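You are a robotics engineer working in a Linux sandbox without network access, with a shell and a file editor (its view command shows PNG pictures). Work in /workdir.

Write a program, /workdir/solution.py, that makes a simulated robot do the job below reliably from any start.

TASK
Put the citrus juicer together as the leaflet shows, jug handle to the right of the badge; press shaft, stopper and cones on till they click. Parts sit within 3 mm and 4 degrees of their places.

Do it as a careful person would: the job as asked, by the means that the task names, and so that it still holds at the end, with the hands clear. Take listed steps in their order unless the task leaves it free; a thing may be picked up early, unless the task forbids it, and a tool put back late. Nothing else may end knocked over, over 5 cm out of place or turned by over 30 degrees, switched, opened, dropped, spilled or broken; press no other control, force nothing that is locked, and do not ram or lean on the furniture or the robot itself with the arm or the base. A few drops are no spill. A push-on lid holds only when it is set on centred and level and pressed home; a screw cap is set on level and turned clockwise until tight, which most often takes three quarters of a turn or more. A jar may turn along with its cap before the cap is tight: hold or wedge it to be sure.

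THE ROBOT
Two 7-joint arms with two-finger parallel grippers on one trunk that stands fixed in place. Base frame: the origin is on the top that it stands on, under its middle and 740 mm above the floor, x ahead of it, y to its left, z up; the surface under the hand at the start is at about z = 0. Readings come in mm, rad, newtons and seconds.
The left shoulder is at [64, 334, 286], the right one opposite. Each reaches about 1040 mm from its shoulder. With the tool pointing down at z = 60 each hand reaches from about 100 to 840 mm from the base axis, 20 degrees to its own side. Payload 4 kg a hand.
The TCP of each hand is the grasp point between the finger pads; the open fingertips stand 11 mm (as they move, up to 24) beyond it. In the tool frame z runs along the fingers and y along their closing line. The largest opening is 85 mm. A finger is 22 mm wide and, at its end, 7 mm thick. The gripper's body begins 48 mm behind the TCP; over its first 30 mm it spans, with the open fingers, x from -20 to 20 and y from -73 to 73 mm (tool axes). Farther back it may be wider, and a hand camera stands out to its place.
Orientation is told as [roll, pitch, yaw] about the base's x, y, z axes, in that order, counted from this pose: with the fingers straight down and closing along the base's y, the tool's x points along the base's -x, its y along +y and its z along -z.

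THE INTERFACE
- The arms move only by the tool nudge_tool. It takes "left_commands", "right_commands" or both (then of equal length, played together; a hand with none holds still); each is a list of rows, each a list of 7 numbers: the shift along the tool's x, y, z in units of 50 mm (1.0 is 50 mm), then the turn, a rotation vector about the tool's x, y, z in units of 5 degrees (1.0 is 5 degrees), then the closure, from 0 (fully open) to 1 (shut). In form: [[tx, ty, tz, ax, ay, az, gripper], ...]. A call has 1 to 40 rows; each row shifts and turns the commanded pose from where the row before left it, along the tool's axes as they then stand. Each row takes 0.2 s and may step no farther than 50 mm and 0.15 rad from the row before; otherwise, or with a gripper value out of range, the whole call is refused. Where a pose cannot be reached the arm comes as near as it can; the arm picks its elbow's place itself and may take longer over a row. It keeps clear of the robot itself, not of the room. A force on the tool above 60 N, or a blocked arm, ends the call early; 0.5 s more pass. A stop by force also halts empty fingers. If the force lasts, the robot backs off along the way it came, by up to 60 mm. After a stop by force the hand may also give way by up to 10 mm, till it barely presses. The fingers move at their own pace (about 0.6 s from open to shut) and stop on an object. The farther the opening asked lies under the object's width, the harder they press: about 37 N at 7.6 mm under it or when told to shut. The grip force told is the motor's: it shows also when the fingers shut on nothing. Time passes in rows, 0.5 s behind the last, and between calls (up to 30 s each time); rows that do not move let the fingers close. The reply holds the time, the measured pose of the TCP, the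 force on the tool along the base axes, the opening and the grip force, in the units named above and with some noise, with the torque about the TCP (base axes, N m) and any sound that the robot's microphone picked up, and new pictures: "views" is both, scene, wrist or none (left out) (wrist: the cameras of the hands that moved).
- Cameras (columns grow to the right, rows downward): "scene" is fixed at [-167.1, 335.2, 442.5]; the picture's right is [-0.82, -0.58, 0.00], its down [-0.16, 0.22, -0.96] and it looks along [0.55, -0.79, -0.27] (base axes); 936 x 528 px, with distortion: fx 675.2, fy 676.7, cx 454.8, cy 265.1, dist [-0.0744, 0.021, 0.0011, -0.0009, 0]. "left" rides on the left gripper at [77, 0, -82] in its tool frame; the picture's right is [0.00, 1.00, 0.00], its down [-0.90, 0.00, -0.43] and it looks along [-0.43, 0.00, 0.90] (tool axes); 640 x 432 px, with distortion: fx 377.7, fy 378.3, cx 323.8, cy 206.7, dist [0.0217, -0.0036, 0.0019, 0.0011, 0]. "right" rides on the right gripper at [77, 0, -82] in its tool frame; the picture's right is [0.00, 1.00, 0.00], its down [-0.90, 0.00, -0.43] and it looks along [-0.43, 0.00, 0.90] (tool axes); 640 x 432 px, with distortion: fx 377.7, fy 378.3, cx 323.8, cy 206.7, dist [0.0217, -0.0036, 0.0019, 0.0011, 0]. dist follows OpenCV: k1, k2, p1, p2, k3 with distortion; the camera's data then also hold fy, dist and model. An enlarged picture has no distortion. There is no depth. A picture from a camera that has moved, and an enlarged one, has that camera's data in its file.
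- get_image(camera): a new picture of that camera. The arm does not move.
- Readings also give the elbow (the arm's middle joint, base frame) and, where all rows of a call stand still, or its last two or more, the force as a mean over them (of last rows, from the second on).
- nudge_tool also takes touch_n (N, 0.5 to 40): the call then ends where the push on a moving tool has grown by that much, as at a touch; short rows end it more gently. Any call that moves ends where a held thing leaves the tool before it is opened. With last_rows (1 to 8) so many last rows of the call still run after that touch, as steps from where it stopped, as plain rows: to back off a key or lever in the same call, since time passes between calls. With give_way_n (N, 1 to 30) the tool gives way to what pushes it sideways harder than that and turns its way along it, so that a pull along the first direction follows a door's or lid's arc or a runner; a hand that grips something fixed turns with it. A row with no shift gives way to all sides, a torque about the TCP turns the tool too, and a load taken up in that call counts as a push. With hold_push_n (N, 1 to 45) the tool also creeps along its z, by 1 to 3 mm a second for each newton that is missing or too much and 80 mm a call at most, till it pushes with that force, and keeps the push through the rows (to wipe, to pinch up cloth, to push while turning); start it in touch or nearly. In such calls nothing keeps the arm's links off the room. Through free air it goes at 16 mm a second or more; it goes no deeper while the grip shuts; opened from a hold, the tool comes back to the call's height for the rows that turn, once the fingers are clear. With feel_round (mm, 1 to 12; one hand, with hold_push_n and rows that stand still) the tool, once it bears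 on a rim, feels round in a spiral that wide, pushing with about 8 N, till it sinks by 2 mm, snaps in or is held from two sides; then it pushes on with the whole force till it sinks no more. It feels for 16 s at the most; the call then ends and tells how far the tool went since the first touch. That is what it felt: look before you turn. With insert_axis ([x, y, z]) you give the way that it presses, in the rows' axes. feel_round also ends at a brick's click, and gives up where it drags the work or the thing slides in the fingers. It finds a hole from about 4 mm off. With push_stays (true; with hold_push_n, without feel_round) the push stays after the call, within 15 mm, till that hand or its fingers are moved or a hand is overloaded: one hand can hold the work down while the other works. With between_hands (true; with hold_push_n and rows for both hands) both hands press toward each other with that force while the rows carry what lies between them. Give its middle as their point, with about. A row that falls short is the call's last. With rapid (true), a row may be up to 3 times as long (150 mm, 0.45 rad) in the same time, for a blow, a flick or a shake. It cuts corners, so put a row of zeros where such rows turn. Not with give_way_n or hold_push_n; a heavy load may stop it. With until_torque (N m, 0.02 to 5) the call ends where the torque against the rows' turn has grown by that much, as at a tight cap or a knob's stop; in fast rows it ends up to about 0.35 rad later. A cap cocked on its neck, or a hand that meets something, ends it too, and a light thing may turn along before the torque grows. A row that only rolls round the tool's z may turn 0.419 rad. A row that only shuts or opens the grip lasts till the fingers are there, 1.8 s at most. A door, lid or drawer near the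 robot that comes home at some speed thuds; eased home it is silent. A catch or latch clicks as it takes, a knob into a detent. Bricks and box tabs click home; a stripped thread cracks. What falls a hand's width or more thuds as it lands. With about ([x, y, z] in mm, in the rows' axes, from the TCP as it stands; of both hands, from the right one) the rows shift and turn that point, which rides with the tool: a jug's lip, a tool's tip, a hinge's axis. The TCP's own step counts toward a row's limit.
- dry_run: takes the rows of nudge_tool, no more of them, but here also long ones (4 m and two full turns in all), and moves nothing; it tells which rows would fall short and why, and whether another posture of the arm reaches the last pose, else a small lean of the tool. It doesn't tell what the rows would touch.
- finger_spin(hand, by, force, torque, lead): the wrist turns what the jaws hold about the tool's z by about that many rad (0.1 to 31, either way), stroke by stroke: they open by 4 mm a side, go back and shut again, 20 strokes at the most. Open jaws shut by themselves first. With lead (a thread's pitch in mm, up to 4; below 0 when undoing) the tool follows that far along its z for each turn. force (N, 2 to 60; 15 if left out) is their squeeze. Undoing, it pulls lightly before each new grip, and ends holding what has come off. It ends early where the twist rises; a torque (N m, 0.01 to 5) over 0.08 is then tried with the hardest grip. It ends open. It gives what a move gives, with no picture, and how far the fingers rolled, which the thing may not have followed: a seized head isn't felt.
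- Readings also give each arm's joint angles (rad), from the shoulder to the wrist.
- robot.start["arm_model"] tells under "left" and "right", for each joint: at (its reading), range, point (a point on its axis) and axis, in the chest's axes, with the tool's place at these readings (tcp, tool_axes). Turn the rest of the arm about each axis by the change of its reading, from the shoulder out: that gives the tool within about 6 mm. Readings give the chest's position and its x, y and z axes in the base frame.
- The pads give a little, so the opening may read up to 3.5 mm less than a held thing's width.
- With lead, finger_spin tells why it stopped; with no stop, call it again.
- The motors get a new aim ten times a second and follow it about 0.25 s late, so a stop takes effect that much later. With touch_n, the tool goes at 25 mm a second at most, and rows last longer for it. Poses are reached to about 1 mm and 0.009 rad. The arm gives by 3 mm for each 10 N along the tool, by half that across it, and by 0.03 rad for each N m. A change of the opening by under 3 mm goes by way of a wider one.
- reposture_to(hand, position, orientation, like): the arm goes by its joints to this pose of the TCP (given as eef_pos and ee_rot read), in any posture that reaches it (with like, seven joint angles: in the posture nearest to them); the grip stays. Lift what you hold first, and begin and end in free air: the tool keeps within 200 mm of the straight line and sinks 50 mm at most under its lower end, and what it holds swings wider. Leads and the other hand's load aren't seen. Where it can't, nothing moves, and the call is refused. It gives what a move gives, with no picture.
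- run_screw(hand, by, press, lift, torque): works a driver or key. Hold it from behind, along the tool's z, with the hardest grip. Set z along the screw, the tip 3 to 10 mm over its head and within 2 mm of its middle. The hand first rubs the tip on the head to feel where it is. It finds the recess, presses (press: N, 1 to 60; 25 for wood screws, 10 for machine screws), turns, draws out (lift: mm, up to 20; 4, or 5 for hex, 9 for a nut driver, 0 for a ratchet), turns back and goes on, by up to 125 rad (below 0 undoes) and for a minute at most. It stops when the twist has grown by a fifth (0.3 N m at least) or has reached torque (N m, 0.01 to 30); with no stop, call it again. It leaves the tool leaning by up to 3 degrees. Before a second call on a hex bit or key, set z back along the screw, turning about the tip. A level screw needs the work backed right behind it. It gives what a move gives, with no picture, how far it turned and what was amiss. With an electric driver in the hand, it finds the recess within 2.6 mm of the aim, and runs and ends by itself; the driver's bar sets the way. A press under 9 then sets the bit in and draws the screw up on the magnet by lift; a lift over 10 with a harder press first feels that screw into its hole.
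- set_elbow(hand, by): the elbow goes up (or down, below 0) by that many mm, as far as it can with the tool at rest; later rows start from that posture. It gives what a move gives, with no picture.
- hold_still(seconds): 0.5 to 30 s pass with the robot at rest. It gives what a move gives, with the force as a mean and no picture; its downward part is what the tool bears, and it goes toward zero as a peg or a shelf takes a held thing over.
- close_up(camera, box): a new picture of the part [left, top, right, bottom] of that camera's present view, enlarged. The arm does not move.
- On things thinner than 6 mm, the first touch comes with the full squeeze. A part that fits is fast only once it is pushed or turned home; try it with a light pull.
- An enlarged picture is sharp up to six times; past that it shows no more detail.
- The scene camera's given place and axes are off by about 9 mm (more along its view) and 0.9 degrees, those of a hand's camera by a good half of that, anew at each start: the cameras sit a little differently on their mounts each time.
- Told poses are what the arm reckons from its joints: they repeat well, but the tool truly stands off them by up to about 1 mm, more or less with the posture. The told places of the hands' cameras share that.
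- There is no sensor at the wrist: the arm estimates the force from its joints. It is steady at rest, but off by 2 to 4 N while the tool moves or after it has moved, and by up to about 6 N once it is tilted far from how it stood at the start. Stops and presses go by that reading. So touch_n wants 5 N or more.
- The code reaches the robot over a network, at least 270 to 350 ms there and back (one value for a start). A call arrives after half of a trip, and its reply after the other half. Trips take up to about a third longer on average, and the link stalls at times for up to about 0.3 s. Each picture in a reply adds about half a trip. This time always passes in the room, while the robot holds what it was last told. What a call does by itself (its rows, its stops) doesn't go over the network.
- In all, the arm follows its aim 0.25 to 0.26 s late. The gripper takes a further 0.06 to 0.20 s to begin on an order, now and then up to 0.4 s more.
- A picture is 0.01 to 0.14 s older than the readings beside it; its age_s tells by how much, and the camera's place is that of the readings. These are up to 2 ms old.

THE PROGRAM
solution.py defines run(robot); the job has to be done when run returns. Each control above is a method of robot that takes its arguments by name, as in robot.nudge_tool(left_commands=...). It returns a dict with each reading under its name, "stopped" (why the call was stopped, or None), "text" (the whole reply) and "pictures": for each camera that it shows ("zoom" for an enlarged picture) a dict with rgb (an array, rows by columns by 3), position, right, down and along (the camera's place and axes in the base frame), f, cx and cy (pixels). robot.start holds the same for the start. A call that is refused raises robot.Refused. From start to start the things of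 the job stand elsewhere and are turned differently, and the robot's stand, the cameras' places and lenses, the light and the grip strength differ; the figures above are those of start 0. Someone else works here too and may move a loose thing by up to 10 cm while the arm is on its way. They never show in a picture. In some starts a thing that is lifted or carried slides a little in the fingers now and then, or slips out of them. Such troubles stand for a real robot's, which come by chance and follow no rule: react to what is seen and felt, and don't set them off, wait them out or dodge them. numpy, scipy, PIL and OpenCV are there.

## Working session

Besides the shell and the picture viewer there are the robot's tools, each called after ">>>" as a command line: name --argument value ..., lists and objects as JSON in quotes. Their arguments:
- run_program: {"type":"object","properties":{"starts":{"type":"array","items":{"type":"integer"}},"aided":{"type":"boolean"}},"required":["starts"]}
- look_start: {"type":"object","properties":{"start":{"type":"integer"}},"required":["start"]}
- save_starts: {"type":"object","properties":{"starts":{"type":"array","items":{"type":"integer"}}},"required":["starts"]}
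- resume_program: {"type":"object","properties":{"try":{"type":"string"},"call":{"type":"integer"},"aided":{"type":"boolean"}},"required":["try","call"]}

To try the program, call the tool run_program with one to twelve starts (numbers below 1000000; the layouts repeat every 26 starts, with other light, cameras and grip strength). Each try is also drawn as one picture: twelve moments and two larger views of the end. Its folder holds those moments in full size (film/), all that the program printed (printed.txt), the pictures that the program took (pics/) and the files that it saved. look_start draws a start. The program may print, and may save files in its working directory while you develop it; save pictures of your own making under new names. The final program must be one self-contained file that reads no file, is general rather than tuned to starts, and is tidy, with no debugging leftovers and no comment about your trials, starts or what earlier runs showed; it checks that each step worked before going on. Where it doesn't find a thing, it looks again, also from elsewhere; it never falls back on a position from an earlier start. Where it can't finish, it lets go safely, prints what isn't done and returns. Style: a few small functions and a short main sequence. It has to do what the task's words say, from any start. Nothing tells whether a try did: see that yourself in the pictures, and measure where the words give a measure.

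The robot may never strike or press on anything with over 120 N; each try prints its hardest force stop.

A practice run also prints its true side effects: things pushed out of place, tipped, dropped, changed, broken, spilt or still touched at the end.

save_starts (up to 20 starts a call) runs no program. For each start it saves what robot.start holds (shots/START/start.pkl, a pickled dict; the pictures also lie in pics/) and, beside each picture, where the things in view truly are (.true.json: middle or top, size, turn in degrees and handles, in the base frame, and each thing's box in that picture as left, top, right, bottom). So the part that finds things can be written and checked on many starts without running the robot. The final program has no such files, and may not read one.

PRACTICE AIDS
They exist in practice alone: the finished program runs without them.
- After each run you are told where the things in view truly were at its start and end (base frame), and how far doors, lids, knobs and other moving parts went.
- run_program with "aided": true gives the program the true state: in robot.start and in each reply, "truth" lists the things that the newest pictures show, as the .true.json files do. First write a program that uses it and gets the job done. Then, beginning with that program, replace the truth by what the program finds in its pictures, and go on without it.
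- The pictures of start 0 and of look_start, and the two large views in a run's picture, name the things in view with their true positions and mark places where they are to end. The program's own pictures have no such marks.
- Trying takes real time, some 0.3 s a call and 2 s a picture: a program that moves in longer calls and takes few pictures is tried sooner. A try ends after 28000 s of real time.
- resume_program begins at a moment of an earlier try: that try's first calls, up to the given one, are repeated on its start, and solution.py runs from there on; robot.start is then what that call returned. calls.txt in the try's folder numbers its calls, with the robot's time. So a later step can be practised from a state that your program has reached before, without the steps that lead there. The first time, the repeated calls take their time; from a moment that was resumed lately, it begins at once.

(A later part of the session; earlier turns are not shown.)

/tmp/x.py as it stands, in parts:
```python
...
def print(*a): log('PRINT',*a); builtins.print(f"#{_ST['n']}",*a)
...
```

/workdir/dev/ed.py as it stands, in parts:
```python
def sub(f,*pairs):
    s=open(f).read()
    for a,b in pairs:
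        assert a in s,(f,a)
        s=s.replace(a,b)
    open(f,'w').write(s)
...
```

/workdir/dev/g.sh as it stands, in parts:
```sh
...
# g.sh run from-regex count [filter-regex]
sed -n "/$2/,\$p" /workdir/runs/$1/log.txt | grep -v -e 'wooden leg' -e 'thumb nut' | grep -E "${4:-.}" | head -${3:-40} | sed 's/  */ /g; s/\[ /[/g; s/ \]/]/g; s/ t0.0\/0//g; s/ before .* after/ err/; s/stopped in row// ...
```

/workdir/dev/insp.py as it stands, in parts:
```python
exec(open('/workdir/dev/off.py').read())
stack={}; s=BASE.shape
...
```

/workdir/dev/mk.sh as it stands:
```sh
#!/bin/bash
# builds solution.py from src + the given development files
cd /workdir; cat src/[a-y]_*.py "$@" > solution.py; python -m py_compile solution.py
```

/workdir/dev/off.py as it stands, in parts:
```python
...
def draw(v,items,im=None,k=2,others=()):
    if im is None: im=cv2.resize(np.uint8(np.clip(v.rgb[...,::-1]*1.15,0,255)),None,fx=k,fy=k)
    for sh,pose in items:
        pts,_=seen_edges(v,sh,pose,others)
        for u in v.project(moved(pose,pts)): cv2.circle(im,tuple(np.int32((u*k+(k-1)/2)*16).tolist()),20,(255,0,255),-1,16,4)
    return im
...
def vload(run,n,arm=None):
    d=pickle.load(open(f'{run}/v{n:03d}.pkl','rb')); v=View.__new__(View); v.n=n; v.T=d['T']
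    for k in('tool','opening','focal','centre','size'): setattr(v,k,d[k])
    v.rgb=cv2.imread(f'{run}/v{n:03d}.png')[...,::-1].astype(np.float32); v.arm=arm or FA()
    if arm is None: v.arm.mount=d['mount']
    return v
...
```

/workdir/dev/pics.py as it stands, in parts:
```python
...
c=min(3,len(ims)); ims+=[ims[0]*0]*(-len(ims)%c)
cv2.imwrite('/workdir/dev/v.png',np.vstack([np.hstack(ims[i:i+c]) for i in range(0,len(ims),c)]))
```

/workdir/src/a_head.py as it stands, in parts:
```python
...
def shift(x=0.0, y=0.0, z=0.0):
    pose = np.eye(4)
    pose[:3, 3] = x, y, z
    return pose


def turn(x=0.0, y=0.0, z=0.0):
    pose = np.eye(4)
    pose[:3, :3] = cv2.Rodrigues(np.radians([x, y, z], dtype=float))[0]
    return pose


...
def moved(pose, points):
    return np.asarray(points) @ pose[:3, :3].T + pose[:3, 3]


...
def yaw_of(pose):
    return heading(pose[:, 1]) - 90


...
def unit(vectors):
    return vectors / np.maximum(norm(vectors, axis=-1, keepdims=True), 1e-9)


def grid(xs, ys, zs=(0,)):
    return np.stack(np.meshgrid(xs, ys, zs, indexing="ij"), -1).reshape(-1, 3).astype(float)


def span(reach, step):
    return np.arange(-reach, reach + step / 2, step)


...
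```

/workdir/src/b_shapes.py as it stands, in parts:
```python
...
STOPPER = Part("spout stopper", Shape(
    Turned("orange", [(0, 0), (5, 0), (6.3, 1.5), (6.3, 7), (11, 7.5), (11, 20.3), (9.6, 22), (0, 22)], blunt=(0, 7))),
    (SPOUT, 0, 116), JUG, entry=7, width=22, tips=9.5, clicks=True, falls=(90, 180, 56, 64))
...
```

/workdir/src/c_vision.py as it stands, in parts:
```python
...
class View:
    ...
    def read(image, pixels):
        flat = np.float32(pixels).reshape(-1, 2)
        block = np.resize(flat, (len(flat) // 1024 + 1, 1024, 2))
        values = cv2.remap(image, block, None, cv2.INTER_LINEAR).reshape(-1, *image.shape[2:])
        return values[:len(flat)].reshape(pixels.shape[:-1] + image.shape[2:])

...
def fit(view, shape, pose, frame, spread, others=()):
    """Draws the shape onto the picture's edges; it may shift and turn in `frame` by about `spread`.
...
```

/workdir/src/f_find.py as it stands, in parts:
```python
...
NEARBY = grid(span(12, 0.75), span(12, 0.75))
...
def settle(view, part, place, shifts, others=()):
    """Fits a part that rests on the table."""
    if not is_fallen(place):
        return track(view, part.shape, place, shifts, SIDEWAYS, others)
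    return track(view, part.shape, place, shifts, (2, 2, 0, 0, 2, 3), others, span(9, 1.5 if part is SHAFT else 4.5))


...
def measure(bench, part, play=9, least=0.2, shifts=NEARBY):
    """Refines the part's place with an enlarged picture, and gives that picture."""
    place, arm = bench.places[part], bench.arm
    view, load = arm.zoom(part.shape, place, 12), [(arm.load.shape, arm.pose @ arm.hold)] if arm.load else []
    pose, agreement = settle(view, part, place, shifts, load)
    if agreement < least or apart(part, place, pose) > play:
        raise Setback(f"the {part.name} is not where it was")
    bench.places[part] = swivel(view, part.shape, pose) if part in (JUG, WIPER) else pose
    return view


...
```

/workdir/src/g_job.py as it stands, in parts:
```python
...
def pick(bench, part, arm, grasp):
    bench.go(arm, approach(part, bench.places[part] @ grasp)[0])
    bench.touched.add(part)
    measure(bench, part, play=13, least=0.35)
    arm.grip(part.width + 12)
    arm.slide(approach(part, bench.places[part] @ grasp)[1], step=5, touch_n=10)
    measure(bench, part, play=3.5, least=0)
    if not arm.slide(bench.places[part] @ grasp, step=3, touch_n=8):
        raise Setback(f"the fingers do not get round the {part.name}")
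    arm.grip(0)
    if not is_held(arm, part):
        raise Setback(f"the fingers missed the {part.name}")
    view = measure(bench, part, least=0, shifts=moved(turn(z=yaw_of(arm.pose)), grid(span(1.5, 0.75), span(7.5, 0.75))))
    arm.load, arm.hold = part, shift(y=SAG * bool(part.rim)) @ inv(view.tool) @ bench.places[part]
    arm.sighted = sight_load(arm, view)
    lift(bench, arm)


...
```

```bash
cd /workdir; cat > /tmp/e.py <<'EOF'
exec(open('dev/ed.py').read())
sub('src/f_find.py',
("""    pose, agreement = settle(view, part, place, shifts, load)
    if agreement < least""","""    pose, agreement = settle(view, part, place, shifts, load)
    sight = unit(moved(pose, part.shape.middle) - view.eye)
    if sight[2] > -0.35:        # so flat a view does not tell the distance
        pose = shift(*sight * (sight @ (place - pose)[:3, 3])) @ pose
    if agreement < least"""))
sub('src/g_job.py',("measure(bench, part, play=3.5, least=0)","measure(bench, part, play=3.5, least=0.1)"))
EOF
python /tmp/e.py; cat > /tmp/t.py <<'EOF'
exec(open('/workdir/dev/off.py').read())
run='/workdir/runs/064_start95'; place=shift(87.1,10.3); part=STOPPER; ims=[]
for n in (142,145,148):
    v=vload(run,n)
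    sh=NEARBY if n<148 else moved(turn(z=yaw_of(v.tool)), grid(span(1.5, 0.75), span(7.5, 0.75)))
    pose,a=settle(v,part,place,sh); sight=unit(moved(pose,part.shape.middle)-v.eye); p0=pose
    if sight[2]>-.35: pose=shift(*sight*(sight@(place-pose)[:3,3]))@pose
    print(n,sight,p0[:3,3],pose[:3,3],a,fit(v,part.shape,pose,pose,(.01,)*6)[1]); place=pose
    ims.append(cv2.resize(draw(v,[(part.shape,pose)]),(560,400)))
cv2.imwrite('/workdir/dev/v.png',np.hstack(ims))
EOF
python /tmp/t.py
```

```text
142 [-0.36  0.82 -0.44] [87.13 10.32  0.  ] [87.13 10.32  0.  ] 0.7323436674225828 0.7323434482064218
145 [-0.39  0.89 -0.24] [86.14 12.41  0.  ] [87.02 10.42  0.53] 0.7313870483837913 0.727699674764344
148 [-0.4   0.91 -0.14] [86.84 11.27  0.53] [87.18 10.51  0.65] 0.6087424680645498 0.5978960295003989
```

```bash
cd /workdir; dev/mk.sh dev/dbg.py; rm -rf runs/055_*
```

```text
(no output)
```

>>> run_program --starts '[110,111,112,113,114,115,116,117,118,119,120,121]' --aided true

```text
start 110: the program ran to its end; ended at 806 s after 374 calls; force stops 0; side effects: none; picture: runs/065_start110/film.png
truly, at the start (base frame, mm): juicer base middle [316.0, -367.0, 35.0], turned -87.0 degrees; juice jug middle [262.0, -554.0, 35.0], turned 12.0 degrees; fine juice sieve middle [181.0, -137.0, 14.0], turned 94.0 degrees; pulp strainer middle [397.0, -146.0, 17.0], turned -53.0 degrees; pulp wiper middle [448.0, -371.0, 8.0], turned -103.0 degrees; dust cover middle [452.0, -570.0, 37.0], turned -83.0 degrees; drive shaft middle [436.0, -456.0, 52.0], turned -78.0 degrees; spout stopper middle [525.0, -740.0, 11.0], turned 143.0 degrees; small reamer cone middle [313.0, 6.0, 20.0], turned 170.0 degrees; large reamer cone middle [232.0,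 -754.0, 27.0], turned -55.0 degrees; juicer leaflet middle [634.0, -356.0, 133.0], turned -89.0 degrees; press spindle middle [325.0, 135.0, 31.0], turned -90.0 degrees; spindle holder middle [325.0, 135.0, 15.0], turned -90.0 degrees
truly, at the end (base frame, mm): juicer base middle [316.0, -367.0, 35.0], turned -87.0 degrees; juice jug middle [317.0, -373.0, 97.0], turned -87.0 degrees; fine juice sieve middle [316.0, -367.0, 133.0], turned 96.0 degrees; pulp strainer middle [317.0, -367.0, 144.0], turned -51.0 degrees; pulp wiper middle [316.0, -367.0, 138.0], turned -87.0 degrees; dust cover middle [317.0, -367.0, 191.0], turned -35.0 degrees; drive shaft middle [316.0, -367.0, 114.0], turned -78.0 degrees; spout stopper middle [313.0, -290.0, 127.0], turned 175.0 degrees; small reamer cone middle [316.0, -367.0, 167.0], turned 174.0 degrees; large reamer cone middle [316.0, -367.0, 177.0], turned 52.0 degrees
#374 ALL GOOD []

start 111: the program ran to its end; ended at 883 s after 396 calls; force stops 0; side effects: none; picture: runs/065_start111/film.png
truly, at the start (base frame, mm): juicer base middle [232.0, -242.0, 35.0], turned -48.0 degrees; juice jug middle [339.0, -403.0, 35.0], turned -44.0 degrees; fine juice sieve middle [106.0, -137.0, 14.0], turned 131.0 degrees; pulp strainer middle [158.0, 96.0, 17.0], turned -19.0 degrees; pulp wiper middle [380.0, -156.0, 8.0], turned 56.0 degrees; dust cover middle [490.0, -267.0, 37.0], turned -48.0 degrees; drive shaft middle [165.0, -57.0, 52.0], turned 126.0 degrees; spout stopper middle [415.0, -513.0, 11.0], turned 167.0 degrees; small reamer cone middle [5.0, -214.0, 20.0], turned -143.0 degrees; large reamer cone middle [625.0, -449.0, 27.0], turned 155.0 degrees; juicer leaflet middle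 [500.0, -20.0, 133.0], turned -45.0 degrees
truly, at the end (base frame, mm): juicer base middle [232.0, -242.0, 35.0], turned -48.0 degrees; juice jug middle [237.0, -247.0, 97.0], turned -48.0 degrees; fine juice sieve middle [232.0, -242.0, 133.0], turned 24.0 degrees; pulp strainer middle [232.0, -242.0, 144.0], turned -127.0 degrees; pulp wiper middle [232.0, -243.0, 138.0], turned 133.0 degrees; dust cover middle [231.0, -242.0, 191.0], turned -5.0 degrees; drive shaft middle [232.0, -242.0, 114.0], turned 137.0 degrees; spout stopper middle [181.0, -185.0, 127.0], turned 14.0 degrees; small reamer cone middle [232.0, -242.0, 167.0], turned -100.0 degrees; large reamer cone middle [232.0, -242.0, 177.0], turned 120.0 degrees; juicer leaflet middle [500.0, -20.0, 133.0], turned -45.0 degrees
#396 ALL GOOD []

start 112: the program ran to its end; ended at 1037 s after 492 calls; force stops 0; side effects: none; picture: runs/065_start112/film.png
truly, at the start (base frame, mm): juicer base middle [358.0, -379.0, 35.0], turned -73.0 degrees; juice jug middle [111.0, -525.0, 35.0], turned -64.0 degrees; fine juice sieve middle [200.0, -148.0, 14.0], turned 142.0 degrees; pulp strainer middle [390.0, -183.0, 17.0], turned -115.0 degrees; pulp wiper middle [484.0, -390.0, 8.0], turned -96.0 degrees; dust cover middle [629.0, -638.0, 37.0], turned 164.0 degrees; drive shaft middle [225.0, -346.0, 52.0], turned -125.0 degrees; spout stopper middle [495.0, -541.0, 11.0], turned -84.0 degrees; small reamer cone middle [473.0, -36.0, 20.0], turned -158.0 degrees; large reamer cone middle [472.0, -746.0, 27.0], turned 177.0 degrees; juicer leaflet middle [625.0, -269.0, 133.0], turned -91.0 degrees; press spindle middle [325.0, 135.0, 31.0], turned -90.0 degrees;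 spindle holder middle [325.0, 135.0, 15.0], turned -90.0 degrees
truly, at the end (base frame, mm): juicer base middle [359.0, -379.0, 35.0], turned -73.0 degrees; juice jug middle [361.0, -384.0, 97.0], turned -73.0 degrees; fine juice sieve middle [360.0, -379.0, 133.0], turned -21.0 degrees; pulp strainer middle [360.0, -379.0, 144.0], turned -161.0 degrees; pulp wiper middle [359.0, -378.0, 138.0], turned -73.0 degrees; dust cover middle [360.0, -379.0, 191.0], turned 166.0 degrees; drive shaft middle [359.0, -379.0, 114.0], turned -138.0 degrees; spout stopper middle [337.0, -305.0, 127.0], turned -51.0 degrees; small reamer cone middle [359.0, -379.0, 167.0], turned -172.0 degrees; large reamer cone middle [359.0, -379.0, 177.0], turned -105.0 degrees
#174 Setback: the fine juice sieve is not where it was
#223 Setback: the pulp strainer is not where it was
#317 ['heard: pop'] pulp wiper
#492 ALL GOOD []

start 113: the program ran to its end; ended at 1001 s after 470 calls; force stops 0; side effects: none; picture: runs/065_start113/film.png
truly, at the start (base frame, mm): juicer base middle [279.0, -189.0, 35.0], turned -46.0 degrees; juice jug middle [317.0, -447.0, 35.0], turned -126.0 degrees; fine juice sieve middle [126.0, -92.0, 14.0], turned -71.0 degrees; pulp strainer middle [214.0, 60.0, 17.0], turned -37.0 degrees; pulp wiper middle [342.0, -40.0, 8.0], turned 70.0 degrees; dust cover middle [463.0, -251.0, 37.0], turned -63.0 degrees; drive shaft middle [227.0, 223.0, 52.0], turned 140.0 degrees; spout stopper middle [424.0, -89.0, 11.0], turned -130.0 degrees; small reamer cone middle [98.0, 173.0, 20.0], turned 0.0 degrees; large reamer cone middle [580.0, -478.0, 27.0], turned -30.0 degrees; juicer leaflet middle [452.0, 85.0, 133.0], turned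 -45.0 degrees
truly, at the end (base frame, mm): juicer base middle [279.0, -189.0, 35.0], turned -46.0 degrees; juice jug middle [283.0, -193.0, 97.0], turned -46.0 degrees; fine juice sieve middle [280.0, -188.0, 133.0], turned 78.0 degrees; pulp strainer middle [279.0, -188.0, 144.0], turned -97.0 degrees; pulp wiper middle [279.0, -190.0, 138.0], turned -46.0 degrees; dust cover middle [279.0, -187.0, 191.0], turned -34.0 degrees; drive shaft middle [279.0, -189.0, 114.0], turned 96.0 degrees; spout stopper middle [226.0, -133.0, 127.0], turned -162.0 degrees; small reamer cone middle [279.0, -189.0, 167.0], turned -16.0 degrees; large reamer cone middle [279.0, -189.0, 177.0], turned 58.0 degrees; juicer leaflet middle [452.0, 85.0, 133.0], turned -45.0 degrees
#294 ['heard: pop'] pulp wiper
#470 ALL GOOD []

start 114: the program ran to its end; ended at 1018 s after 474 calls; force stops 0; side effects: none; picture: runs/065_start114/film.png
truly, at the start (base frame, mm): juicer base middle [285.0, 79.0, 35.0], turned -69.0 degrees; juice jug middle [176.0, -135.0, 35.0], turned -177.0 degrees; fine juice sieve middle [208.0, 339.0, 14.0], turned 107.0 degrees; pulp strainer middle [457.0, 248.0, 17.0], turned -85.0 degrees; pulp wiper middle [444.0, -9.0, 8.0], turned -1.0 degrees; dust cover middle [425.0, -193.0, 37.0], turned -99.0 degrees; drive shaft middle [436.0, 115.0, 52.0], turned 95.0 degrees; spout stopper middle [438.0, 48.0, 11.0], turned -58.0 degrees; small reamer cone middle [367.0, 386.0, 20.0], turned -153.0 degrees; large reamer cone middle [338.0, -325.0, 27.0], turned -92.0 degrees; press spindle middle [325.0, 535.0, 31.0], turned -90.0 degrees; spindle holder middle [325.0, 535.0, 15.0], turned -90.0 degrees; wooden leg middle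 [300.0, 620.0, 30.0], turned -90.0 degrees; wooden leg middle [300.0, 680.0, 30.0], turned -90.0 degrees; three-armed plate middle [427.0, 685.0, 9.0], turned -90.0 degrees; juicer leaflet middle [638.0, 68.0, 133.0], turned -91.0 degrees
truly, at the end (base frame, mm): juicer base middle [285.0, 79.0, 35.0], turned -69.0 degrees; juice jug middle [287.0, 73.0, 97.0], turned -68.0 degrees; fine juice sieve middle [286.0, 79.0, 133.0], turned -99.0 degrees; pulp strainer middle [285.0, 79.0, 144.0], turned 37.0 degrees; pulp wiper middle [285.0, 80.0, 138.0], turned -68.0 degrees; dust cover middle [285.0, 80.0, 191.0], turned -51.0 degrees; drive shaft middle [285.0, 79.0, 114.0], turned 102.0 degrees; spout stopper middle [257.0, 151.0, 127.0], turned -40.0 degrees; small reamer cone middle [285.0, 79.0, 167.0], turned 137.0 degrees; large reamer cone middle [285.0, 79.0, 177.0], turned -39.0 degrees; wooden leg middle [300.0, 620.0, 30.0], turned -90.0 degrees; press spindle middle [325.0, 535.0, 31.0], turned -90.0 degrees; spindle holder middle [325.0, 535.0, 15.0], turned -90.0 degrees
#242 Setback: the pulp strainer has slid askew in the fingers
#421 ['heard: thud'] dust cover
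#421 Setback: the hand has met something or lost its load
#474 ALL GOOD []

start 115: the program ran to its end; ended at 865 s after 418 calls; force stops 0; side effects: none; picture: runs/065_start115/film.png
truly, at the start (base frame, mm): juicer base middle [309.0, -164.0, 35.0], turned -89.0 degrees; juice jug middle [322.0, -566.0, 35.0], turned -7.0 degrees; fine juice sieve middle [181.0, 12.0, 14.0], turned 52.0 degrees; pulp strainer middle [442.0, 56.0, 17.0], turned -108.0 degrees; pulp wiper middle [488.0, -214.0, 8.0], turned 107.0 degrees; dust cover middle [305.0, -391.0, 37.0], turned 151.0 degrees; drive shaft middle [330.0, 115.0, 52.0], turned 8.0 degrees; spout stopper middle [463.0, -385.0, 11.0], turned 68.0 degrees; small reamer cone middle [406.0, 195.0, 20.0], turned 41.0 degrees; large reamer cone middle [560.0, -489.0, 27.0], turned 9.0 degrees; juicer leaflet middle [630.0, -175.0, 133.0], turned -90.0 degrees; press spindle middle [325.0, 335.0, 31.0], turned -90.0 degrees; spindle holder middle [325.0, 335.0, 15.0], turned -90.0 degrees; wooden leg middle [300.0, 420.0, 30.0], turned -90.0 degrees
truly, at the end (base frame, mm): juicer base middle [309.0, -164.0, 35.0], turned -89.0 degrees; juice jug middle [310.0, -169.0, 97.0], turned -89.0 degrees; fine juice sieve middle [309.0, -163.0, 133.0], turned 22.0 degrees; pulp strainer middle [310.0, -162.0, 144.0], turned -137.0 degrees; pulp wiper middle [309.0, -163.0, 138.0], turned 91.0 degrees; dust cover middle [310.0, -162.0, 191.0], turned -119.0 degrees; drive shaft middle [309.0, -164.0, 114.0], turned 25.0 degrees; spout stopper middle [308.0, -86.0, 127.0], turned 115.0 degrees; small reamer cone middle [309.0, -164.0, 167.0], turned 71.0 degrees; large reamer cone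 middle [309.0, -164.0, 177.0], turned 98.0 degrees; wooden leg middle [300.0, 480.0, 30.0], turned -90.0 degrees; thumb nut middle [235.0, 480.0, 7.0], turned -90.0 degrees
#98 Setback: the hand does not reach that far
#241 ['heard: pop'] pulp strainer
#418 ALL GOOD []

start 116: the program ran to its end; ended at 947 s after 444 calls; force stops 0; side effects: none; picture: runs/065_start116/film.png
truly, at the start (base frame, mm): juicer base middle [207.0, -546.0, 35.0], turned -176.0 degrees; juice jug middle [211.0, -804.0, 35.0], turned 52.0 degrees; fine juice sieve middle [290.0, -374.0, 14.0], turned 5.0 degrees; pulp strainer middle [446.0, -332.0, 17.0], turned -82.0 degrees; pulp wiper middle [455.0, -500.0, 8.0], turned -105.0 degrees; dust cover middle [424.0, -784.0, 37.0], turned -112.0 degrees; drive shaft middle [342.0, -624.0, 52.0], turned 148.0 degrees; spout stopper middle [474.0, -655.0, 11.0], turned 10.0 degrees; small reamer cone middle [277.0, -240.0, 20.0], turned -140.0 degrees; large reamer cone middle [252.0, -1009.0, 27.0], turned -32.0 degrees; press spindle middle [325.0, -65.0, 31.0], turned -90.0 degrees; three-armed plate middle [427.0, 85.0, 9.0], turned -90.0 degrees; spindle holder middle [325.0, -65.0, 15.0], turned -90.0 degrees; wooden leg middle [300.0, 140.0, 30.0], turned -90.0 degrees; thumb nut middle [235.0, 15.0, 7.0], turned -90.0 degrees; pasta press leaflet middle [629.0, 270.0, 133.0], turned -90.0 degrees
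truly, at the end (base frame, mm): juicer base middle [207.0, -546.0, 35.0], turned -176.0 degrees; juice jug middle [201.0, -546.0, 97.0], turned -176.0 degrees; fine juice sieve middle [208.0, -546.0, 133.0], turned -131.0 degrees; pulp strainer middle [208.0, -546.0, 144.0], turned -170.0 degrees; pulp wiper middle [207.0, -546.0, 138.0], turned -176.0 degrees; dust cover middle [209.0, -546.0, 191.0], turned -108.0 degrees; spout stopper middle [284.0, -541.0, 127.0], turned -60.0 degrees; small reamer cone middle [207.0, -546.0, 167.0], turned 135.0 degrees; large reamer cone middle [207.0, -546.0, 177.0], turned -16.0 degrees; pasta die middle [255.0, 555.0, 9.0], turned -90.0 degrees
#56 Setback: the hand has met something or lost its load
#227 Setback: the hand has met something or lost its load
#444 ALL GOOD []

start 117: the program ran to its end; ended at 833 s after 382 calls; force stops 0; side effects: none; picture: runs/065_start117/film.png
truly, at the start (base frame, mm): juicer base middle [272.0, 48.0, 35.0], turned -76.0 degrees; juice jug middle [201.0, -145.0, 35.0], turned 160.0 degrees; fine juice sieve middle [245.0, 269.0, 14.0], turned 105.0 degrees; pulp strainer middle [432.0, 271.0, 17.0], turned -85.0 degrees; pulp wiper middle [466.0, 60.0, 8.0], turned 52.0 degrees; dust cover middle [406.0, -222.0, 37.0], turned -78.0 degrees; drive shaft middle [412.0, 145.0, 52.0], turned 159.0 degrees; spout stopper middle [478.0, -25.0, 11.0], turned 144.0 degrees; small reamer cone middle [364.0, 401.0, 20.0], turned 67.0 degrees; large reamer cone middle [402.0, -385.0, 27.0], turned -166.0 degrees; press spindle middle [325.0, 535.0, 31.0], turned -90.0 degrees; spindle holder middle [325.0, 535.0, 15.0], turned -90.0 degrees; three-armed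 plate middle [427.0, 685.0, 9.0], turned -90.0 degrees; juicer leaflet middle [629.0, 40.0, 133.0], turned -90.0 degrees; pasta press leaflet middle [629.0, 870.0, 133.0], turned -90.0 degrees
truly, at the end (base frame, mm): juicer base middle [272.0, 48.0, 35.0], turned -76.0 degrees; juice jug middle [274.0, 42.0, 97.0], turned -75.0 degrees; fine juice sieve middle [272.0, 48.0, 133.0], turned -47.0 degrees; pulp strainer middle [272.0, 48.0, 144.0], turned -146.0 degrees; pulp wiper middle [272.0, 48.0, 138.0], turned 105.0 degrees; dust cover middle [272.0, 48.0, 191.0], turned -4.0 degrees; drive shaft middle [272.0, 48.0, 114.0], turned 174.0 degrees; spout stopper middle [253.0, 122.0, 127.0], turned 128.0 degrees; small reamer cone middle [272.0, 48.0, 167.0], turned 50.0 degrees; large reamer cone middle [272.0, 48.0, 177.0], turned -125.0 degrees; press spindle middle [325.0, 535.0, 31.0], turned -90.0 degrees
#382 ALL GOOD []

start 118: the program ran to its end; ended at 1011 s after 457 calls; force stops 0; side effects: none; picture: runs/065_start118/film.png
truly, at the start (base frame, mm): juicer base middle [277.0, -510.0, 35.0], turned 3.0 degrees; juice jug middle [108.0, -701.0, 35.0], turned 79.0 degrees; fine juice sieve middle [249.0, -117.0, 14.0], turned -95.0 degrees; pulp strainer middle [349.0, -317.0, 17.0], turned -174.0 degrees; pulp wiper middle [420.0, -473.0, 8.0], turned -165.0 degrees; dust cover middle [437.0, -631.0, 37.0], turned -93.0 degrees; drive shaft middle [463.0, -309.0, 52.0], turned -64.0 degrees; spout stopper middle [244.0, -384.0, 11.0], turned 167.0 degrees; small reamer cone middle [377.0, -138.0, 20.0], turned -33.0 degrees; large reamer cone middle [469.0, -752.0, 27.0], turned -87.0 degrees; press spindle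 middle [325.0, 35.0, 31.0], turned -90.0 degrees; spindle holder middle [325.0, 35.0, 15.0], turned -90.0 degrees; juicer leaflet middle [633.0, -431.0, 133.0], turned -90.0 degrees; wooden leg middle [300.0, 120.0, 30.0], turned -90.0 degrees; three-armed plate middle [427.0, 185.0, 9.0], turned -90.0 degrees; wooden leg middle [300.0, 180.0, 30.0], turned -90.0 degrees
truly, at the end (base frame, mm): juicer base middle [277.0, -510.0, 35.0], turned 3.0 degrees; juice jug middle [284.0, -509.0, 97.0], turned 3.0 degrees; fine juice sieve middle [279.0, -510.0, 133.0], turned 102.0 degrees; pulp strainer middle [279.0, -509.0, 144.0], turned 158.0 degrees; pulp wiper middle [278.0, -509.0, 138.0], turned -177.0 degrees; dust cover middle [279.0, -509.0, 191.0], turned -76.0 degrees; drive shaft middle [277.0, -510.0, 114.0], turned -60.0 degrees; spout stopper middle [201.0, -514.0, 127.0], turned -25.0 degrees; small reamer cone middle [277.0, -510.0, 167.0], turned -16.0 degrees; large reamer cone middle [277.0, -510.0, 177.0], turned -149.0 degrees
#95 Setback: the juice jug is not where it was
#129 ['heard: pop'] juice jug
#326 ['heard: thud'] small reamer cone
#326 Setback: the hand has met something or lost its load
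#457 ALL GOOD []

start 119: the program ran to its end; ended at 970 s after 436 calls; force stops 0; side effects: none; picture: runs/065_start119/film.png
truly, at the start (base frame, mm): juicer base middle [313.0, 41.0, 35.0], turned -91.0 degrees; fine juice sieve middle [139.0, 184.0, 14.0], turned -158.0 degrees; pulp strainer middle [450.0, 197.0, 17.0], turned -82.0 degrees; pulp wiper middle [291.0, 174.0, 8.0], turned 38.0 degrees; dust cover middle [402.0, -118.0, 37.0], turned -84.0 degrees; drive shaft middle [434.0, 48.0, 52.0], turned -101.0 degrees; spout stopper middle [477.0, -241.0, 11.0], turned -80.0 degrees; small reamer cone middle [406.0, 340.0, 20.0], turned 135.0 degrees; large reamer cone middle [419.0, -308.0, 27.0], turned -161.0 degrees; juicer leaflet middle [632.0, 32.0, 133.0], turned -90.0 degrees; press spindle middle [325.0, 535.0, 31.0], turned -90.0 degrees; spindle holder middle [325.0, 535.0, 15.0], turned -90.0 degrees; three-armed plate middle [427.0, 685.0, 9.0], turned -90.0 degrees
truly, at the end (base frame, mm): juicer base middle [238.0, 12.0, 35.0], turned -84.0 degrees; juice jug middle [239.0, 5.0, 97.0], turned -84.0 degrees; fine juice sieve middle [238.0, 12.0, 133.0], turned 179.0 degrees; pulp strainer middle [238.0, 12.0, 144.0], turned -113.0 degrees; pulp wiper middle [238.0, 12.0, 138.0], turned -84.0 degrees; dust cover middle [238.0, 12.0, 191.0], turned -33.0 degrees; drive shaft middle [238.0, 12.0, 114.0], turned -50.0 degrees; spout stopper middle [231.0, 88.0, 127.0], turned -15.0 degrees; small reamer cone middle [238.0, 12.0, 167.0], turned 50.0 degrees; large reamer cone middle [238.0, 12.0, 177.0], turned -112.0 degrees; press spindle middle [325.0, 535.0, 31.0], turned -90.0 degrees; spindle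 holder middle [325.0, 535.0, 15.0], turned -90.0 degrees
#37 Setback: the camera's pictures do not agree
#246 Setback: the hand has met something or lost its load
#436 ALL GOOD []

start 120: the program ran to its end; ended at 1142 s after 504 calls; force stops 0; side effects: none; picture: runs/065_start120/film.png
truly, at the start (base frame, mm): juicer base middle [175.0, -13.0, 35.0], turned -115.0 degrees; juice jug middle [208.0, -310.0, 35.0], turned -88.0 degrees; fine juice sieve middle [181.0, 210.0, 14.0], turned 17.0 degrees; pulp strainer middle [345.0, 209.0, 17.0], turned -86.0 degrees; pulp wiper middle [365.0, 80.0, 8.0], turned -93.0 degrees; dust cover middle [360.0, -215.0, 37.0], turned -90.0 degrees; drive shaft middle [351.0, -34.0, 52.0], turned -116.0 degrees; spout stopper middle [203.0, -177.0, 11.0], turned 137.0 degrees; small reamer cone middle [314.0, 362.0, 20.0], turned 67.0 degrees; juicer leaflet middle [538.0, -29.0, 133.0], turned -91.0 degrees; press spindle middle [225.0, 485.0, 31.0], turned -90.0 degrees; spindle holder middle [225.0, 485.0, 15.0], turned -90.0 degrees; three-armed plate middle [327.0, 635.0, 9.0], turned -90.0 degrees; wooden leg middle [200.0, 570.0, 30.0], turned -90.0 degrees; wooden leg middle [200.0, 630.0, 30.0], turned -90.0 degrees; pasta press leaflet middle [529.0, 820.0, 133.0], turned -90.0 degrees
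truly, at the end (base frame, mm): juicer base middle [175.0, -13.0, 35.0], turned -115.0 degrees; juice jug middle [172.0, -19.0, 97.0], turned -115.0 degrees; fine juice sieve middle [175.0, -13.0, 133.0], turned 156.0 degrees; pulp strainer middle [174.0, -14.0, 144.0], turned -127.0 degrees; pulp wiper middle [174.0, -14.0, 138.0], turned -115.0 degrees; dust cover middle [174.0, -13.0, 191.0], turned -3.0 degrees; drive shaft middle [175.0, -13.0, 114.0], turned -111.0 degrees; spout stopper middle [207.0, 57.0, 127.0], turned 1.0 degrees; small reamer cone middle [175.0, -13.0, 167.0], turned -46.0 degrees; large reamer cone middle [175.0, -13.0, 177.0], turned -57.0 degrees; wooden leg middle [200.0, 570.0, 30.0], turned -90.0 degrees; press spindle middle [225.0, 485.0, 31.0], turned -90.0 degrees; spindle holder middle [225.0, 485.0, 15.0], turned -90.0 degrees; three-armed plate middle [327.0, 635.0, 9.0], turned -90.0 degrees
#111 Setback: the juice jug has slid askew in the fingers
#114 ['heard: pop'] juice jug
#197 ['heard: thud'] spout stopper
#197 Setback: the hand has met something or lost its load
#504 ALL GOOD []

start 121: the program ran to its end; ended at 868 s after 397 calls; force stops 0; side effects: none; picture: runs/065_start121/film.png
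truly, at the start (base frame, mm): juicer base middle [215.0, 40.0, 35.0], turned -90.0 degrees; juice jug middle [169.0, -158.0, 35.0], turned -127.0 degrees; fine juice sieve middle [45.0, 167.0, 14.0], turned -105.0 degrees; pulp strainer middle [254.0, 305.0, 17.0], turned -82.0 degrees; pulp wiper middle [335.0, 46.0, 8.0], turned 87.0 degrees; dust cover middle [356.0, -154.0, 37.0], turned -89.0 degrees; drive shaft middle [390.0, 16.0, 52.0], turned -175.0 degrees; spout stopper middle [87.0, 10.0, 11.0], turned -168.0 degrees; small reamer cone middle [401.0, 404.0, 20.0], turned 25.0 degrees; large reamer cone middle [383.0, -334.0, 27.0], turned -29.0 degrees; juicer leaflet middle [533.0, 56.0, 133.0], turned -91.0 degrees; press spindle middle [225.0, 535.0, 31.0], turned -90.0 degrees; three-armed plate middle [327.0, 685.0, 9.0], turned -90.0 degrees; spindle holder middle [225.0, 535.0, 15.0], turned -90.0 degrees; pasta press leaflet middle [529.0, 870.0, 133.0], turned -90.0 degrees; wooden leg middle [200.0, 620.0, 30.0], turned -90.0 degrees
truly, at the end (base frame, mm): juicer base middle [215.0, 40.0, 35.0], turned -90.0 degrees; juice jug middle [215.0, 34.0, 97.0], turned -89.0 degrees; fine juice sieve middle [214.0, 40.0, 133.0], turned -120.0 degrees; pulp strainer middle [215.0, 40.0, 144.0], turned -51.0 degrees; pulp wiper middle [215.0, 40.0, 138.0], turned 90.0 degrees; dust cover middle [215.0, 40.0, 191.0], turned -29.0 degrees; drive shaft middle [215.0, 40.0, 114.0], turned -130.0 degrees; spout stopper middle [214.0, 117.0, 127.0], turned -168.0 degrees; small reamer cone middle [215.0, 40.0, 167.0], turned -65.0 degrees; large reamer cone middle [215.0, 40.0, 177.0], turned 33.0 degrees; press spindle middle [225.0, 535.0, 31.0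], turned -90.0 degrees; spindle holder middle [225.0, 535.0, 15.0], turned -90.0 degrees
#397 ALL GOOD []
```

```bash
cd /workdir; for r in 065_start112 065_start113 065_start115 065_start118 064_start43; do echo "== $r"; grep -v -e 'wooden leg' -e 'thumb nut' runs/$r/log.txt | grep -B11 -A1 "PRINT \['heard: pop" | sed 's/  */ /g; s/\[ /[/g; s/ \]/]/g; s/ t0.0\/0//g; s/ before .* after/ err/; s/ d \[.*\] agr/ agr/; s/stopped in row//; s/(right hand)//;s/(left hand)//' | cut -c1-150; done; grep -h "heard: pop" runs/063_*/printed.txt
```

```text
== 065_start112
 #308 t668 rep r [400.4, 155.7, 390.3] [0.1 0.2 160.8] F [-2.5, 2.3, -1.6] w 85.2 0.0 
 #309 t670 rep r [407.7, 167.0, 354.4] [0.2 0.1 160.8] F [-2.8, 1.5, -3.0] w 85.2 0.1 
 take_stock v310 False wiper [-0.7 0.1 0.] y0.2 t0.2/0 [] (0.2s)
 > seize pulp wiper
 #311 t675 rep r [359.1, -378.8, 220.1] [0.1 -0.1 70.6] F [-1.0, 1.9, 1.0] w 85.2 0.1 
 #312 t677 nud r [359.5, -378.7, 220.4] [0.1 -0.1 70.7] F [-1.4, 0.9, 1.6] w 40.0 0.1 
 #313 t685 nud r [359.6, -378.6, 188.4] [0.1 -0.1 70.7] F [-1.2, -0.6, -1.6] w 40.0 0.0 {'touch_n': 7} 
 #314 t693 nud r [359.2, -378.6, 156.5] [0. -0.1 70.7] F [-2.1, -1.0, -1.0] w 40.0 0.1 {'touch_n': 7} 
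 #315 t696 nud r [359.1, -378.5, 156.5] [0.1 -0.1 70.7] F [-1.7, -1.1, -0.8] w 25.7 22.1 
 #316 t697 nud r [359.1, -378.5, 156.5] [0.1 -0.1 70.7] F [-1.7, -1.2, -0.9] w 25.7 21.9 
 > free_hand
 PRINT ['heard: pop'] pulp wiper
 #317 t702 nud r [360.1, -378.7, 211.1] [0.1 -0.1 70.7] F [-2.3, 1.8, -1.5] w 25.7 21.6 {'touch_n': 10} ['heard: pop']
== 065_start113
 #285 t627 rep r [-7.0, 178.6, 354.5] [0.2 -0.1 164.1] F [-0.1, -0.6, 1.8] w 85.2 0.1 
 take_stock v286 False wiper [0.4 0.6 -0.1] y-0.2 [] (0.3s)
 > seize pulp wiper
 #287 t632 rep r [279.2, -187.9, 240.1] [-0.2 -0.1 103.2] F [0.4, 0.5, 1.5] w 85.2 0.1 
 #288 t634 rep r [279.8, -187.0, 219.8] [0. 0.1 102.8] F [0.6, 0.3, 2.0] w 85.2 0.0 
 #289 t635 nud r [279.6, -187.1, 220.3] [0. 0. 102.8] F [0.2, 0.8, 1.4] w 39.7 0.1 
 #290 t643 nud r [279.7, -186.9, 188.8] [0. 0.1 102.8] F [-0.1, 0.6, 1.3] w 39.7 0.1 {'touch_n': 7} 
 #291 t651 nud r [279.7, -186.9, 156.9] [0. 0.1 102.8] F [-0.8, 1.8, 1.6] w 39.7 0.2 {'touch_n': 7} 
 #292 t653 nud r [279.3, -187.0, 156.9] [0. 0.1 102.8] F [-1.2, 2.2, 1.6] w 26.0 17.1 
 #293 t654 nud r [279.3, -187.0, 157.0] [0. 0.1 102.8] F [-1.3, 2.2, 1.7] w 26.0 26.8 
 > free_hand
 PRINT ['heard: pop'] pulp wiper
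 #294 t659 nud r [279.4, -187.0, 210.7] [-0.1 0. 102.8] F [-0.2, -0.9, 1.0] w 26.0 26.7 {'touch_n': 10} ['heard: pop']
== 065_start115
 fit v234 pulp strainer [442.9 55.9 0.7] agr 0.82 err [0.8 -0.3 0.6] t0.6/0 (0.1s)
 sight_load v234 true slide [-0.7 -0.1 -0.1] tilt 0 yaw 0.0 (0.1s)
 #235 t524 nud r [402.4, 14.5, 86.1] [0.2 0.2 136.] F [0.9, 0.5, -2.4] w 4.1 18.5 
 > insert right
 #236 t526 rep r [402.3, 14.3, 180.1] [0.2 0.3 136.] F [2.2, -1.4, -1.1] w 4.1 19.9 
 #237 t528 rep r [255.3, -179.2, 229.9] [0.1 -0.1 106.6] F [1.1, -0.1, -2.0] w 4.1 19.5 
 > check_hold right
 fit v238 pulp strainer [309.8 -162.8 184.6] agr 0.81 err [-0.2 -0.9 0.5] t0.4/0 (0.1s)
 sight_load v238 true slide [-0.7 -0.8 0.1] tilt 0 yaw 0.0 (0.1s)
 #239 t532 nud r [255.5, -178.6, 217.0] [0.1 0. 106.6] F [1.5, -0.7, -1.3] w 4.1 18.7 {'touch_n': 7} 
 #240 t533 nud r [255.6, -178.5, 217.1] [0.1 0. 106.6] F [1.4, -0.9, -1.4] w 4.1 18.9 
 PRINT ['heard: pop'] pulp strainer
 #241 t536 nud r [255.5, -178.6, 206.9] [0.1 0. 106.6] F [1.8, 0.4, -1.6] w 4.1 18.9 {'touch_n': 7} ['heard: pop']
== 065_start118
 > insert right
 #121 t302 rep r [95.5, -763.4, 240.6] [0. 0. 75.5] F [0.7, -1.6, -1.9] w 20.8 33.2 
 #122 t309 rep r [278.9, -508.9, 248.2] [0. -0.2 -1.4] F [-0.4, -4.2, -1.1] w 20.8 34.3 
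 > check_hold right
 fit v123 juice jug [277.5 -508.8 184.5] agr 0.71 err [0.2 -0.6 1.3] y-3.2 t1.6/2 (0.1s)
 sight_load v123 true slide [0.5 0.8 1.3] tilt 2 yaw 3.2 (0.1s)
 #124 t313 nud r [279.1, -508.8, 234.6] [0. -0.2 -1.5] F [-0.5, -3.6, -0.7] w 20.8 34.1 {'touch_n': 7} 
 #125 t314 nud r [279.1, -508.9, 234.7] [0. -0.2 -1.5] F [-0.4, -3.7, -0.8] w 20.8 33.8 
 #126 t317 nud r [278.7, -508.6, 224.5] [0. -0.2 -1.5] F [-0.3, -2.6, -0.3] w 20.8 33.7 {'touch_n': 7} 
 #127 t325 nud r [279.0, -509.2, 192.5] [0. -0.2 -1.5] F [1.5, -2.6, 0.1] w 20.8 33.5 {'touch_n': 7} 
 #128 t333 nud r [278.8, -509.4, 160.5] [0. -0.2 -1.5] F [0.6, -1.6, 0.9] w 20.8 33.3 {'touch_n': 7} 
 PRINT ['heard: pop'] juice jug
 #129 t342 nud r [278.7, -508.9, 128.5] [0. -0.2 -1.5] F [0.3, -3.6, -0.6] w 20.8 34.5 {'touch_n': 7} ['heard: pop']
== 064_start43
 inspect pulp wiper 8.274809594280313 (0.6s)
 > press_home
 > true_up pulp wiper
 fit v301 pulp wiper [215. 40.3 130.] agr 0.66 err [0. 0.3 0.] y0.6 (0.0s)
 fit v301 pulp wiper [214.9 40.1 129.2] agr 0.83 err [-0.1 0.1 -0.8] y0.6 t0.2/0 (0.1s)
 inspect pulp wiper 8.279252189686133 (0.5s)
 > seize pulp wiper
 #302 t642 rep r [214.4, 40.1, 219.8] [0.1 -0.1 -112.9] F [-0.2, 0.1, 0.1] w 85.0 0.0 
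 #303 t644 nud r [214.1, 40.2, 220.3] [0.2 0.1 -112.8] F [0.0, 0.1, 0.5] w 40.2 0.0 
 #304 t652 nud r [213.9, 39.9, 188.8] [0.2 0. -112.8] F [0.7, 0.4, -1.2] w 40.2 0.1 {'touch_n': 7} 
 #305 t660 nud r [214.1, 40.7, 156.6] [0.1 0. -112.8] F [0.6, 1.1, -0.7] w 40.2 0.1 {'touch_n': 7} 
 PRINT ['heard: pop'] pulp wiper
 #306 t662 nud r [214.0, 40.8, 156.8] [0.2 0.1 -112.8] F [0.0, 1.1, -1.0] w 25.9 32.6 ['heard: pop']
#293 ['heard: pop'] pulp wiper
#370 ['heard: pop'] pulp strainer
```

```bash
cd /workdir; for r in 065_start112 065_start113 064_start43; do echo "== $r"; grep -B2 "inspect pulp wiper" runs/$r/log.txt | grep -v '^--' | grep -E 'fit|inspect' | sed 's/  */ /g; s/\[ /[/g; s/ \]/]/g; s/ t0.0\/0//g; s/ d \[.*\] agr/ agr/' | cut -c1-170; grep "fit v[0-9]* juicer base" runs/$r/log.txt | sed 's/  */ /g; s/\[ /[/g; s/ \]/]/g; s/ t0.0\/0//g; s/ before .* after//; s/juicer base.*agr//; s/(.*//; s/ fit//' | tail -22 | tr '\n' ';'; echo; done
```

```text
== 065_start112
 fit v292 pulp wiper [359.2 -378.6 130.] agr 0.39 before [0.8 0.3 -0.] y-5.0 after [0.2 0.4 -0.] y-3.5 (0.1s)
 fit v292 pulp wiper [358.1 -378.8 129.2] agr 0.49 before [-1.3 0.4 -0.] y-3.5 after [-0.9 0.2 -0.8] y-3.5 t0.2/0 (0.1s)
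 inspect pulp wiper None (0.8s)
 fit v354 pulp wiper [358.8 -377.7 130.] agr 0.70 before [0.7 -0.1 -0.] y-0.3 after [-0.2 0.3 -0.] y-0.4 (0.1s)
 fit v354 pulp wiper [358.8 -377.2 128.6] agr 0.79 before [-0.2 0.3 -0.] y-0.4 after [-0.2 0.8 -1.4] y-0.4 t0.1/0 (0.1s)
 inspect pulp wiper -0.5140046229010551 (0.7s)
 fit v381 pulp wiper [359. -378.1 130.] agr 0.70 before [0.3 -0.8 -0.] y-0.6 after [0. -0.1 -0.] y-0.4 (0.1s)
 fit v381 pulp wiper [359.1 -377.9 129.2] agr 0.83 before [0. -0.1 -0.] y-0.4 after [0.1 0.1 -0.8] y-0.4 t0.1/0 (0.1s)
 inspect pulp wiper -0.5576956711496734 (0.6s)
 v138  0.62 [1.1 0.8 0.] y0.4 ; v151  0.61 [0.9 0.6 0.] y0.4 ; v171  0.74 [0.8 0.4 0.] y0.4 ; v182  0.66 [1.3 0.6 0.] y0.6 ; v182  0.53 [0.5 0.3 0.] y0.4 ; v185  0.69 [0.8 1.1 0.] y0.4 ; v189  0.75 [1. 0.4 0.] y0.4 ; v217  0.64 [0.8 0.4 0.] y0.4 ; v231  0.72 [1.9 0.6 0.] y0.6 ; v231  0.38 [0.5 -0. 0.] y0.1 ; v234  0.68 [1.7 0.9 -0.] y0.1 ; v238  0.67 [1. 0.2 -0.] y0.1 ; v266  0.65 [0.8 0.3 -0.] y0.1 ; v328  0.67 [0.7 0.9 -0.] y0.1 ; v357  0.66 [0.3 0.2 -0.] y0.1 ; v383  0.64 [0.4 0.7 -0.] y0.1 ; v397  0.69 [0.7 0. -0.] y0.1 ; v410  0.64 [1.1 0. -0.] y0.1 ; v426  0.67 [0.7 0.5 -0.] y0.1 ; v440  0.65 [0.4 1.1 -0.] y0.1 ; v453  0.62 [0.7 0.4 -0.] y0.1 ; v463  0.67 [0.3 0.3 -0.] y0.1 ;
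== 065_start113
 fit v264 pulp wiper [279.7 -187.7 130.] agr 0.40 before [0.5 1.8 0.] y3.5 after [0.7 1.3 0.] y3.2 (0.1s)
 fit v264 pulp wiper [278.4 -188.3 128.3] agr 0.50 before [-0.8 -0.2 0.] y3.2 after [-0.6 0.7 -1.7] y3.2 t0.2/0 (0.1s)
 inspect pulp wiper None (0.8s)
 fit v331 pulp wiper [278.7 -189. 130.] agr 0.47 before [0.1 1.9 0.] y3.6 after [-0.3 1. 0.] y4.7 (0.1s)
 fit v331 pulp wiper [278.6 -188.8 128.7] agr 0.54 before [0.4 1. 0.] y4.7 after [-0.4 1.2 -1.3] y4.7 t0.4/0 (0.1s)
 inspect pulp wiper 4.902808365250337 (0.8s)
 fit v356 pulp wiper [278.7 -189. 130.] agr 0.65 before [0.3 1.6 0.] y0.6 after [-0.3 1. 0.] y0.1 (0.1s)
 fit v356 pulp wiper [278.6 -188.8 129.2] agr 0.79 before [-1. 1. 0.] y0.1 after [-0.4 1.2 -0.8] y0.1 t0.1/0 (0.1s)
 inspect pulp wiper 0.2660588695045192 (0.6s)
 v40  0.79 [-0.1 0.3 0.] y-0.2 ; v43  0.78 [-0.3 0.6 0.] y-0.2 ; v45  0.76 [-0.3 0.6 0.] y-0.2 ; v46  0.74 [-0.4 0.4 0.] y-0.2 ; v62  0.77 [-0.3 0.2 0.] y-0.2 ; v75  0.74 [-0.3 0.1 0.] y-0.2 ; v90  0.78 [-0.3 0. 0.] y-0.2 ; v136  0.58 [-0.1 -0. 0.] y-0.2 ; v152  0.48 [-0.8 0.5 0.] y-0.2 ; v165  0.57 [-0.6 0.4 0.] y-0.2 ; v184  0.68 [-0.4 0.3 0.] y-0.2 ; v211  0.73 [0.4 0.6 0.] y-0.2 ; v238  0.62 [0.5 1.8 0.] y-0.2 ; v305  0.69 [0.1 0.9 0.] y-0.2 ; v334  0.73 [0.3 0.6 0.] y-0.2 ; v358  0.64 [0.1 0.7 0.] y-0.2 ; v374  0.71 [0.5 0.4 0.] y-0.2 ; v387  0.78 [0.3 0.8 0.] y-0.2 ; v404  0.65 [0.1 0.6 0.] y-0.2 ; v418  0.76 [-0.3 0.6 0.] y-0.2 ; v431  0.69 [0.3 0.7 0.] y-0.2 ; v441  0.73 [-0.2 1.2 0.] y-0.2 ;
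== 064_start43
 fit v299 pulp wiper [215. 40.2 130.] agr 0.65 before [-0.8 0.3 0.] y0.5 after [0. 0.2 0.] y0.6 (0.0s)
 fit v299 pulp wiper [214.9 40. 129.1] agr 0.75 before [0. 0.2 0.] y0.6 after [-0.1 -0. -0.9] y0.6 t0.2/0 (0.1s)
 inspect pulp wiper 8.274809594280313 (0.6s)
 fit v301 pulp wiper [215. 40.3 130.] agr 0.66 before [-0.8 0.3 0.] y-0.2 after [0. 0.3 0.] y0.6 (0.0s)
 fit v301 pulp wiper [214.9 40.1 129.2] agr 0.83 before [0. 0.3 0.] y0.6 after [-0.1 0.1 -0.8] y0.6 t0.2/0 (0.1s)
 inspect pulp wiper 8.279252189686133 (0.5s)
 fit v314 pulp wiper [214.2 40.4 130.] agr 0.68 before [0.2 0.3 0.] y0.0 after [0.2 0.4 0.] y-0.3 (0.0s)
 fit v314 pulp wiper [214.1 40.2 129.1] agr 0.82 before [-0.5 0.4 0.] y-0.3 after [0.1 0.2 -0.9] y-0.3 t0.1/0 (0.1s)
 inspect pulp wiper 0.4169659963101253 (0.5s)
 v99  0.79 [-0.2 0.3 1.2] y90.0 t0.2/0 ; v101  0.79 [-0.4 1.3 1.6] y90.0 t0.3/0 ; v103  0.79 [-0.5 1.7 1.] y90.0 t0.3/0 ; v105  0.81 [-0.3 0.3 0.] y0.2 ; v123  0.72 [-0.6 0.7 0.] y0.8 ; v123  0.70 [-0.5 0.8 0.] y0.3 ; v126  0.80 [-0.3 0.2 0.] y0.3 ; v130  0.81 [-0.3 0.6 0.] y0.3 ; v161  0.46 [-0.7 -0.5 0.] y0.3 ; v178  0.42 [-0.7 -0.7 0.] y0.3 ; v199  0.59 [-0.2 -0.2 0.] y0.3 ; v218  0.68 [0.2 -0.2 0.] y0.3 ; v246  0.76 [-0.3 0. 0.] y0.3 ; v273  0.77 [-0.8 0.3 0.] y0.3 ; v317  0.79 [-0.6 0.1 0.] y0.3 ; v340  0.59 [-0.6 0.3 0.] y0.3 ; v354  0.64 [-1.3 -0.4 0.] y0.3 ; v367  0.58 [-0.8 0.4 0.] y0.3 ; v383  0.74 [-1. 0.5 0.] y0.3 ; v397  0.72 [-0.6 0.3 0.] y0.3 ; v410  0.77 [-0.3 0.5 0.] y0.3 ; v421  0.79 [-0.8 0.5 0.] y0.3 ;
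```

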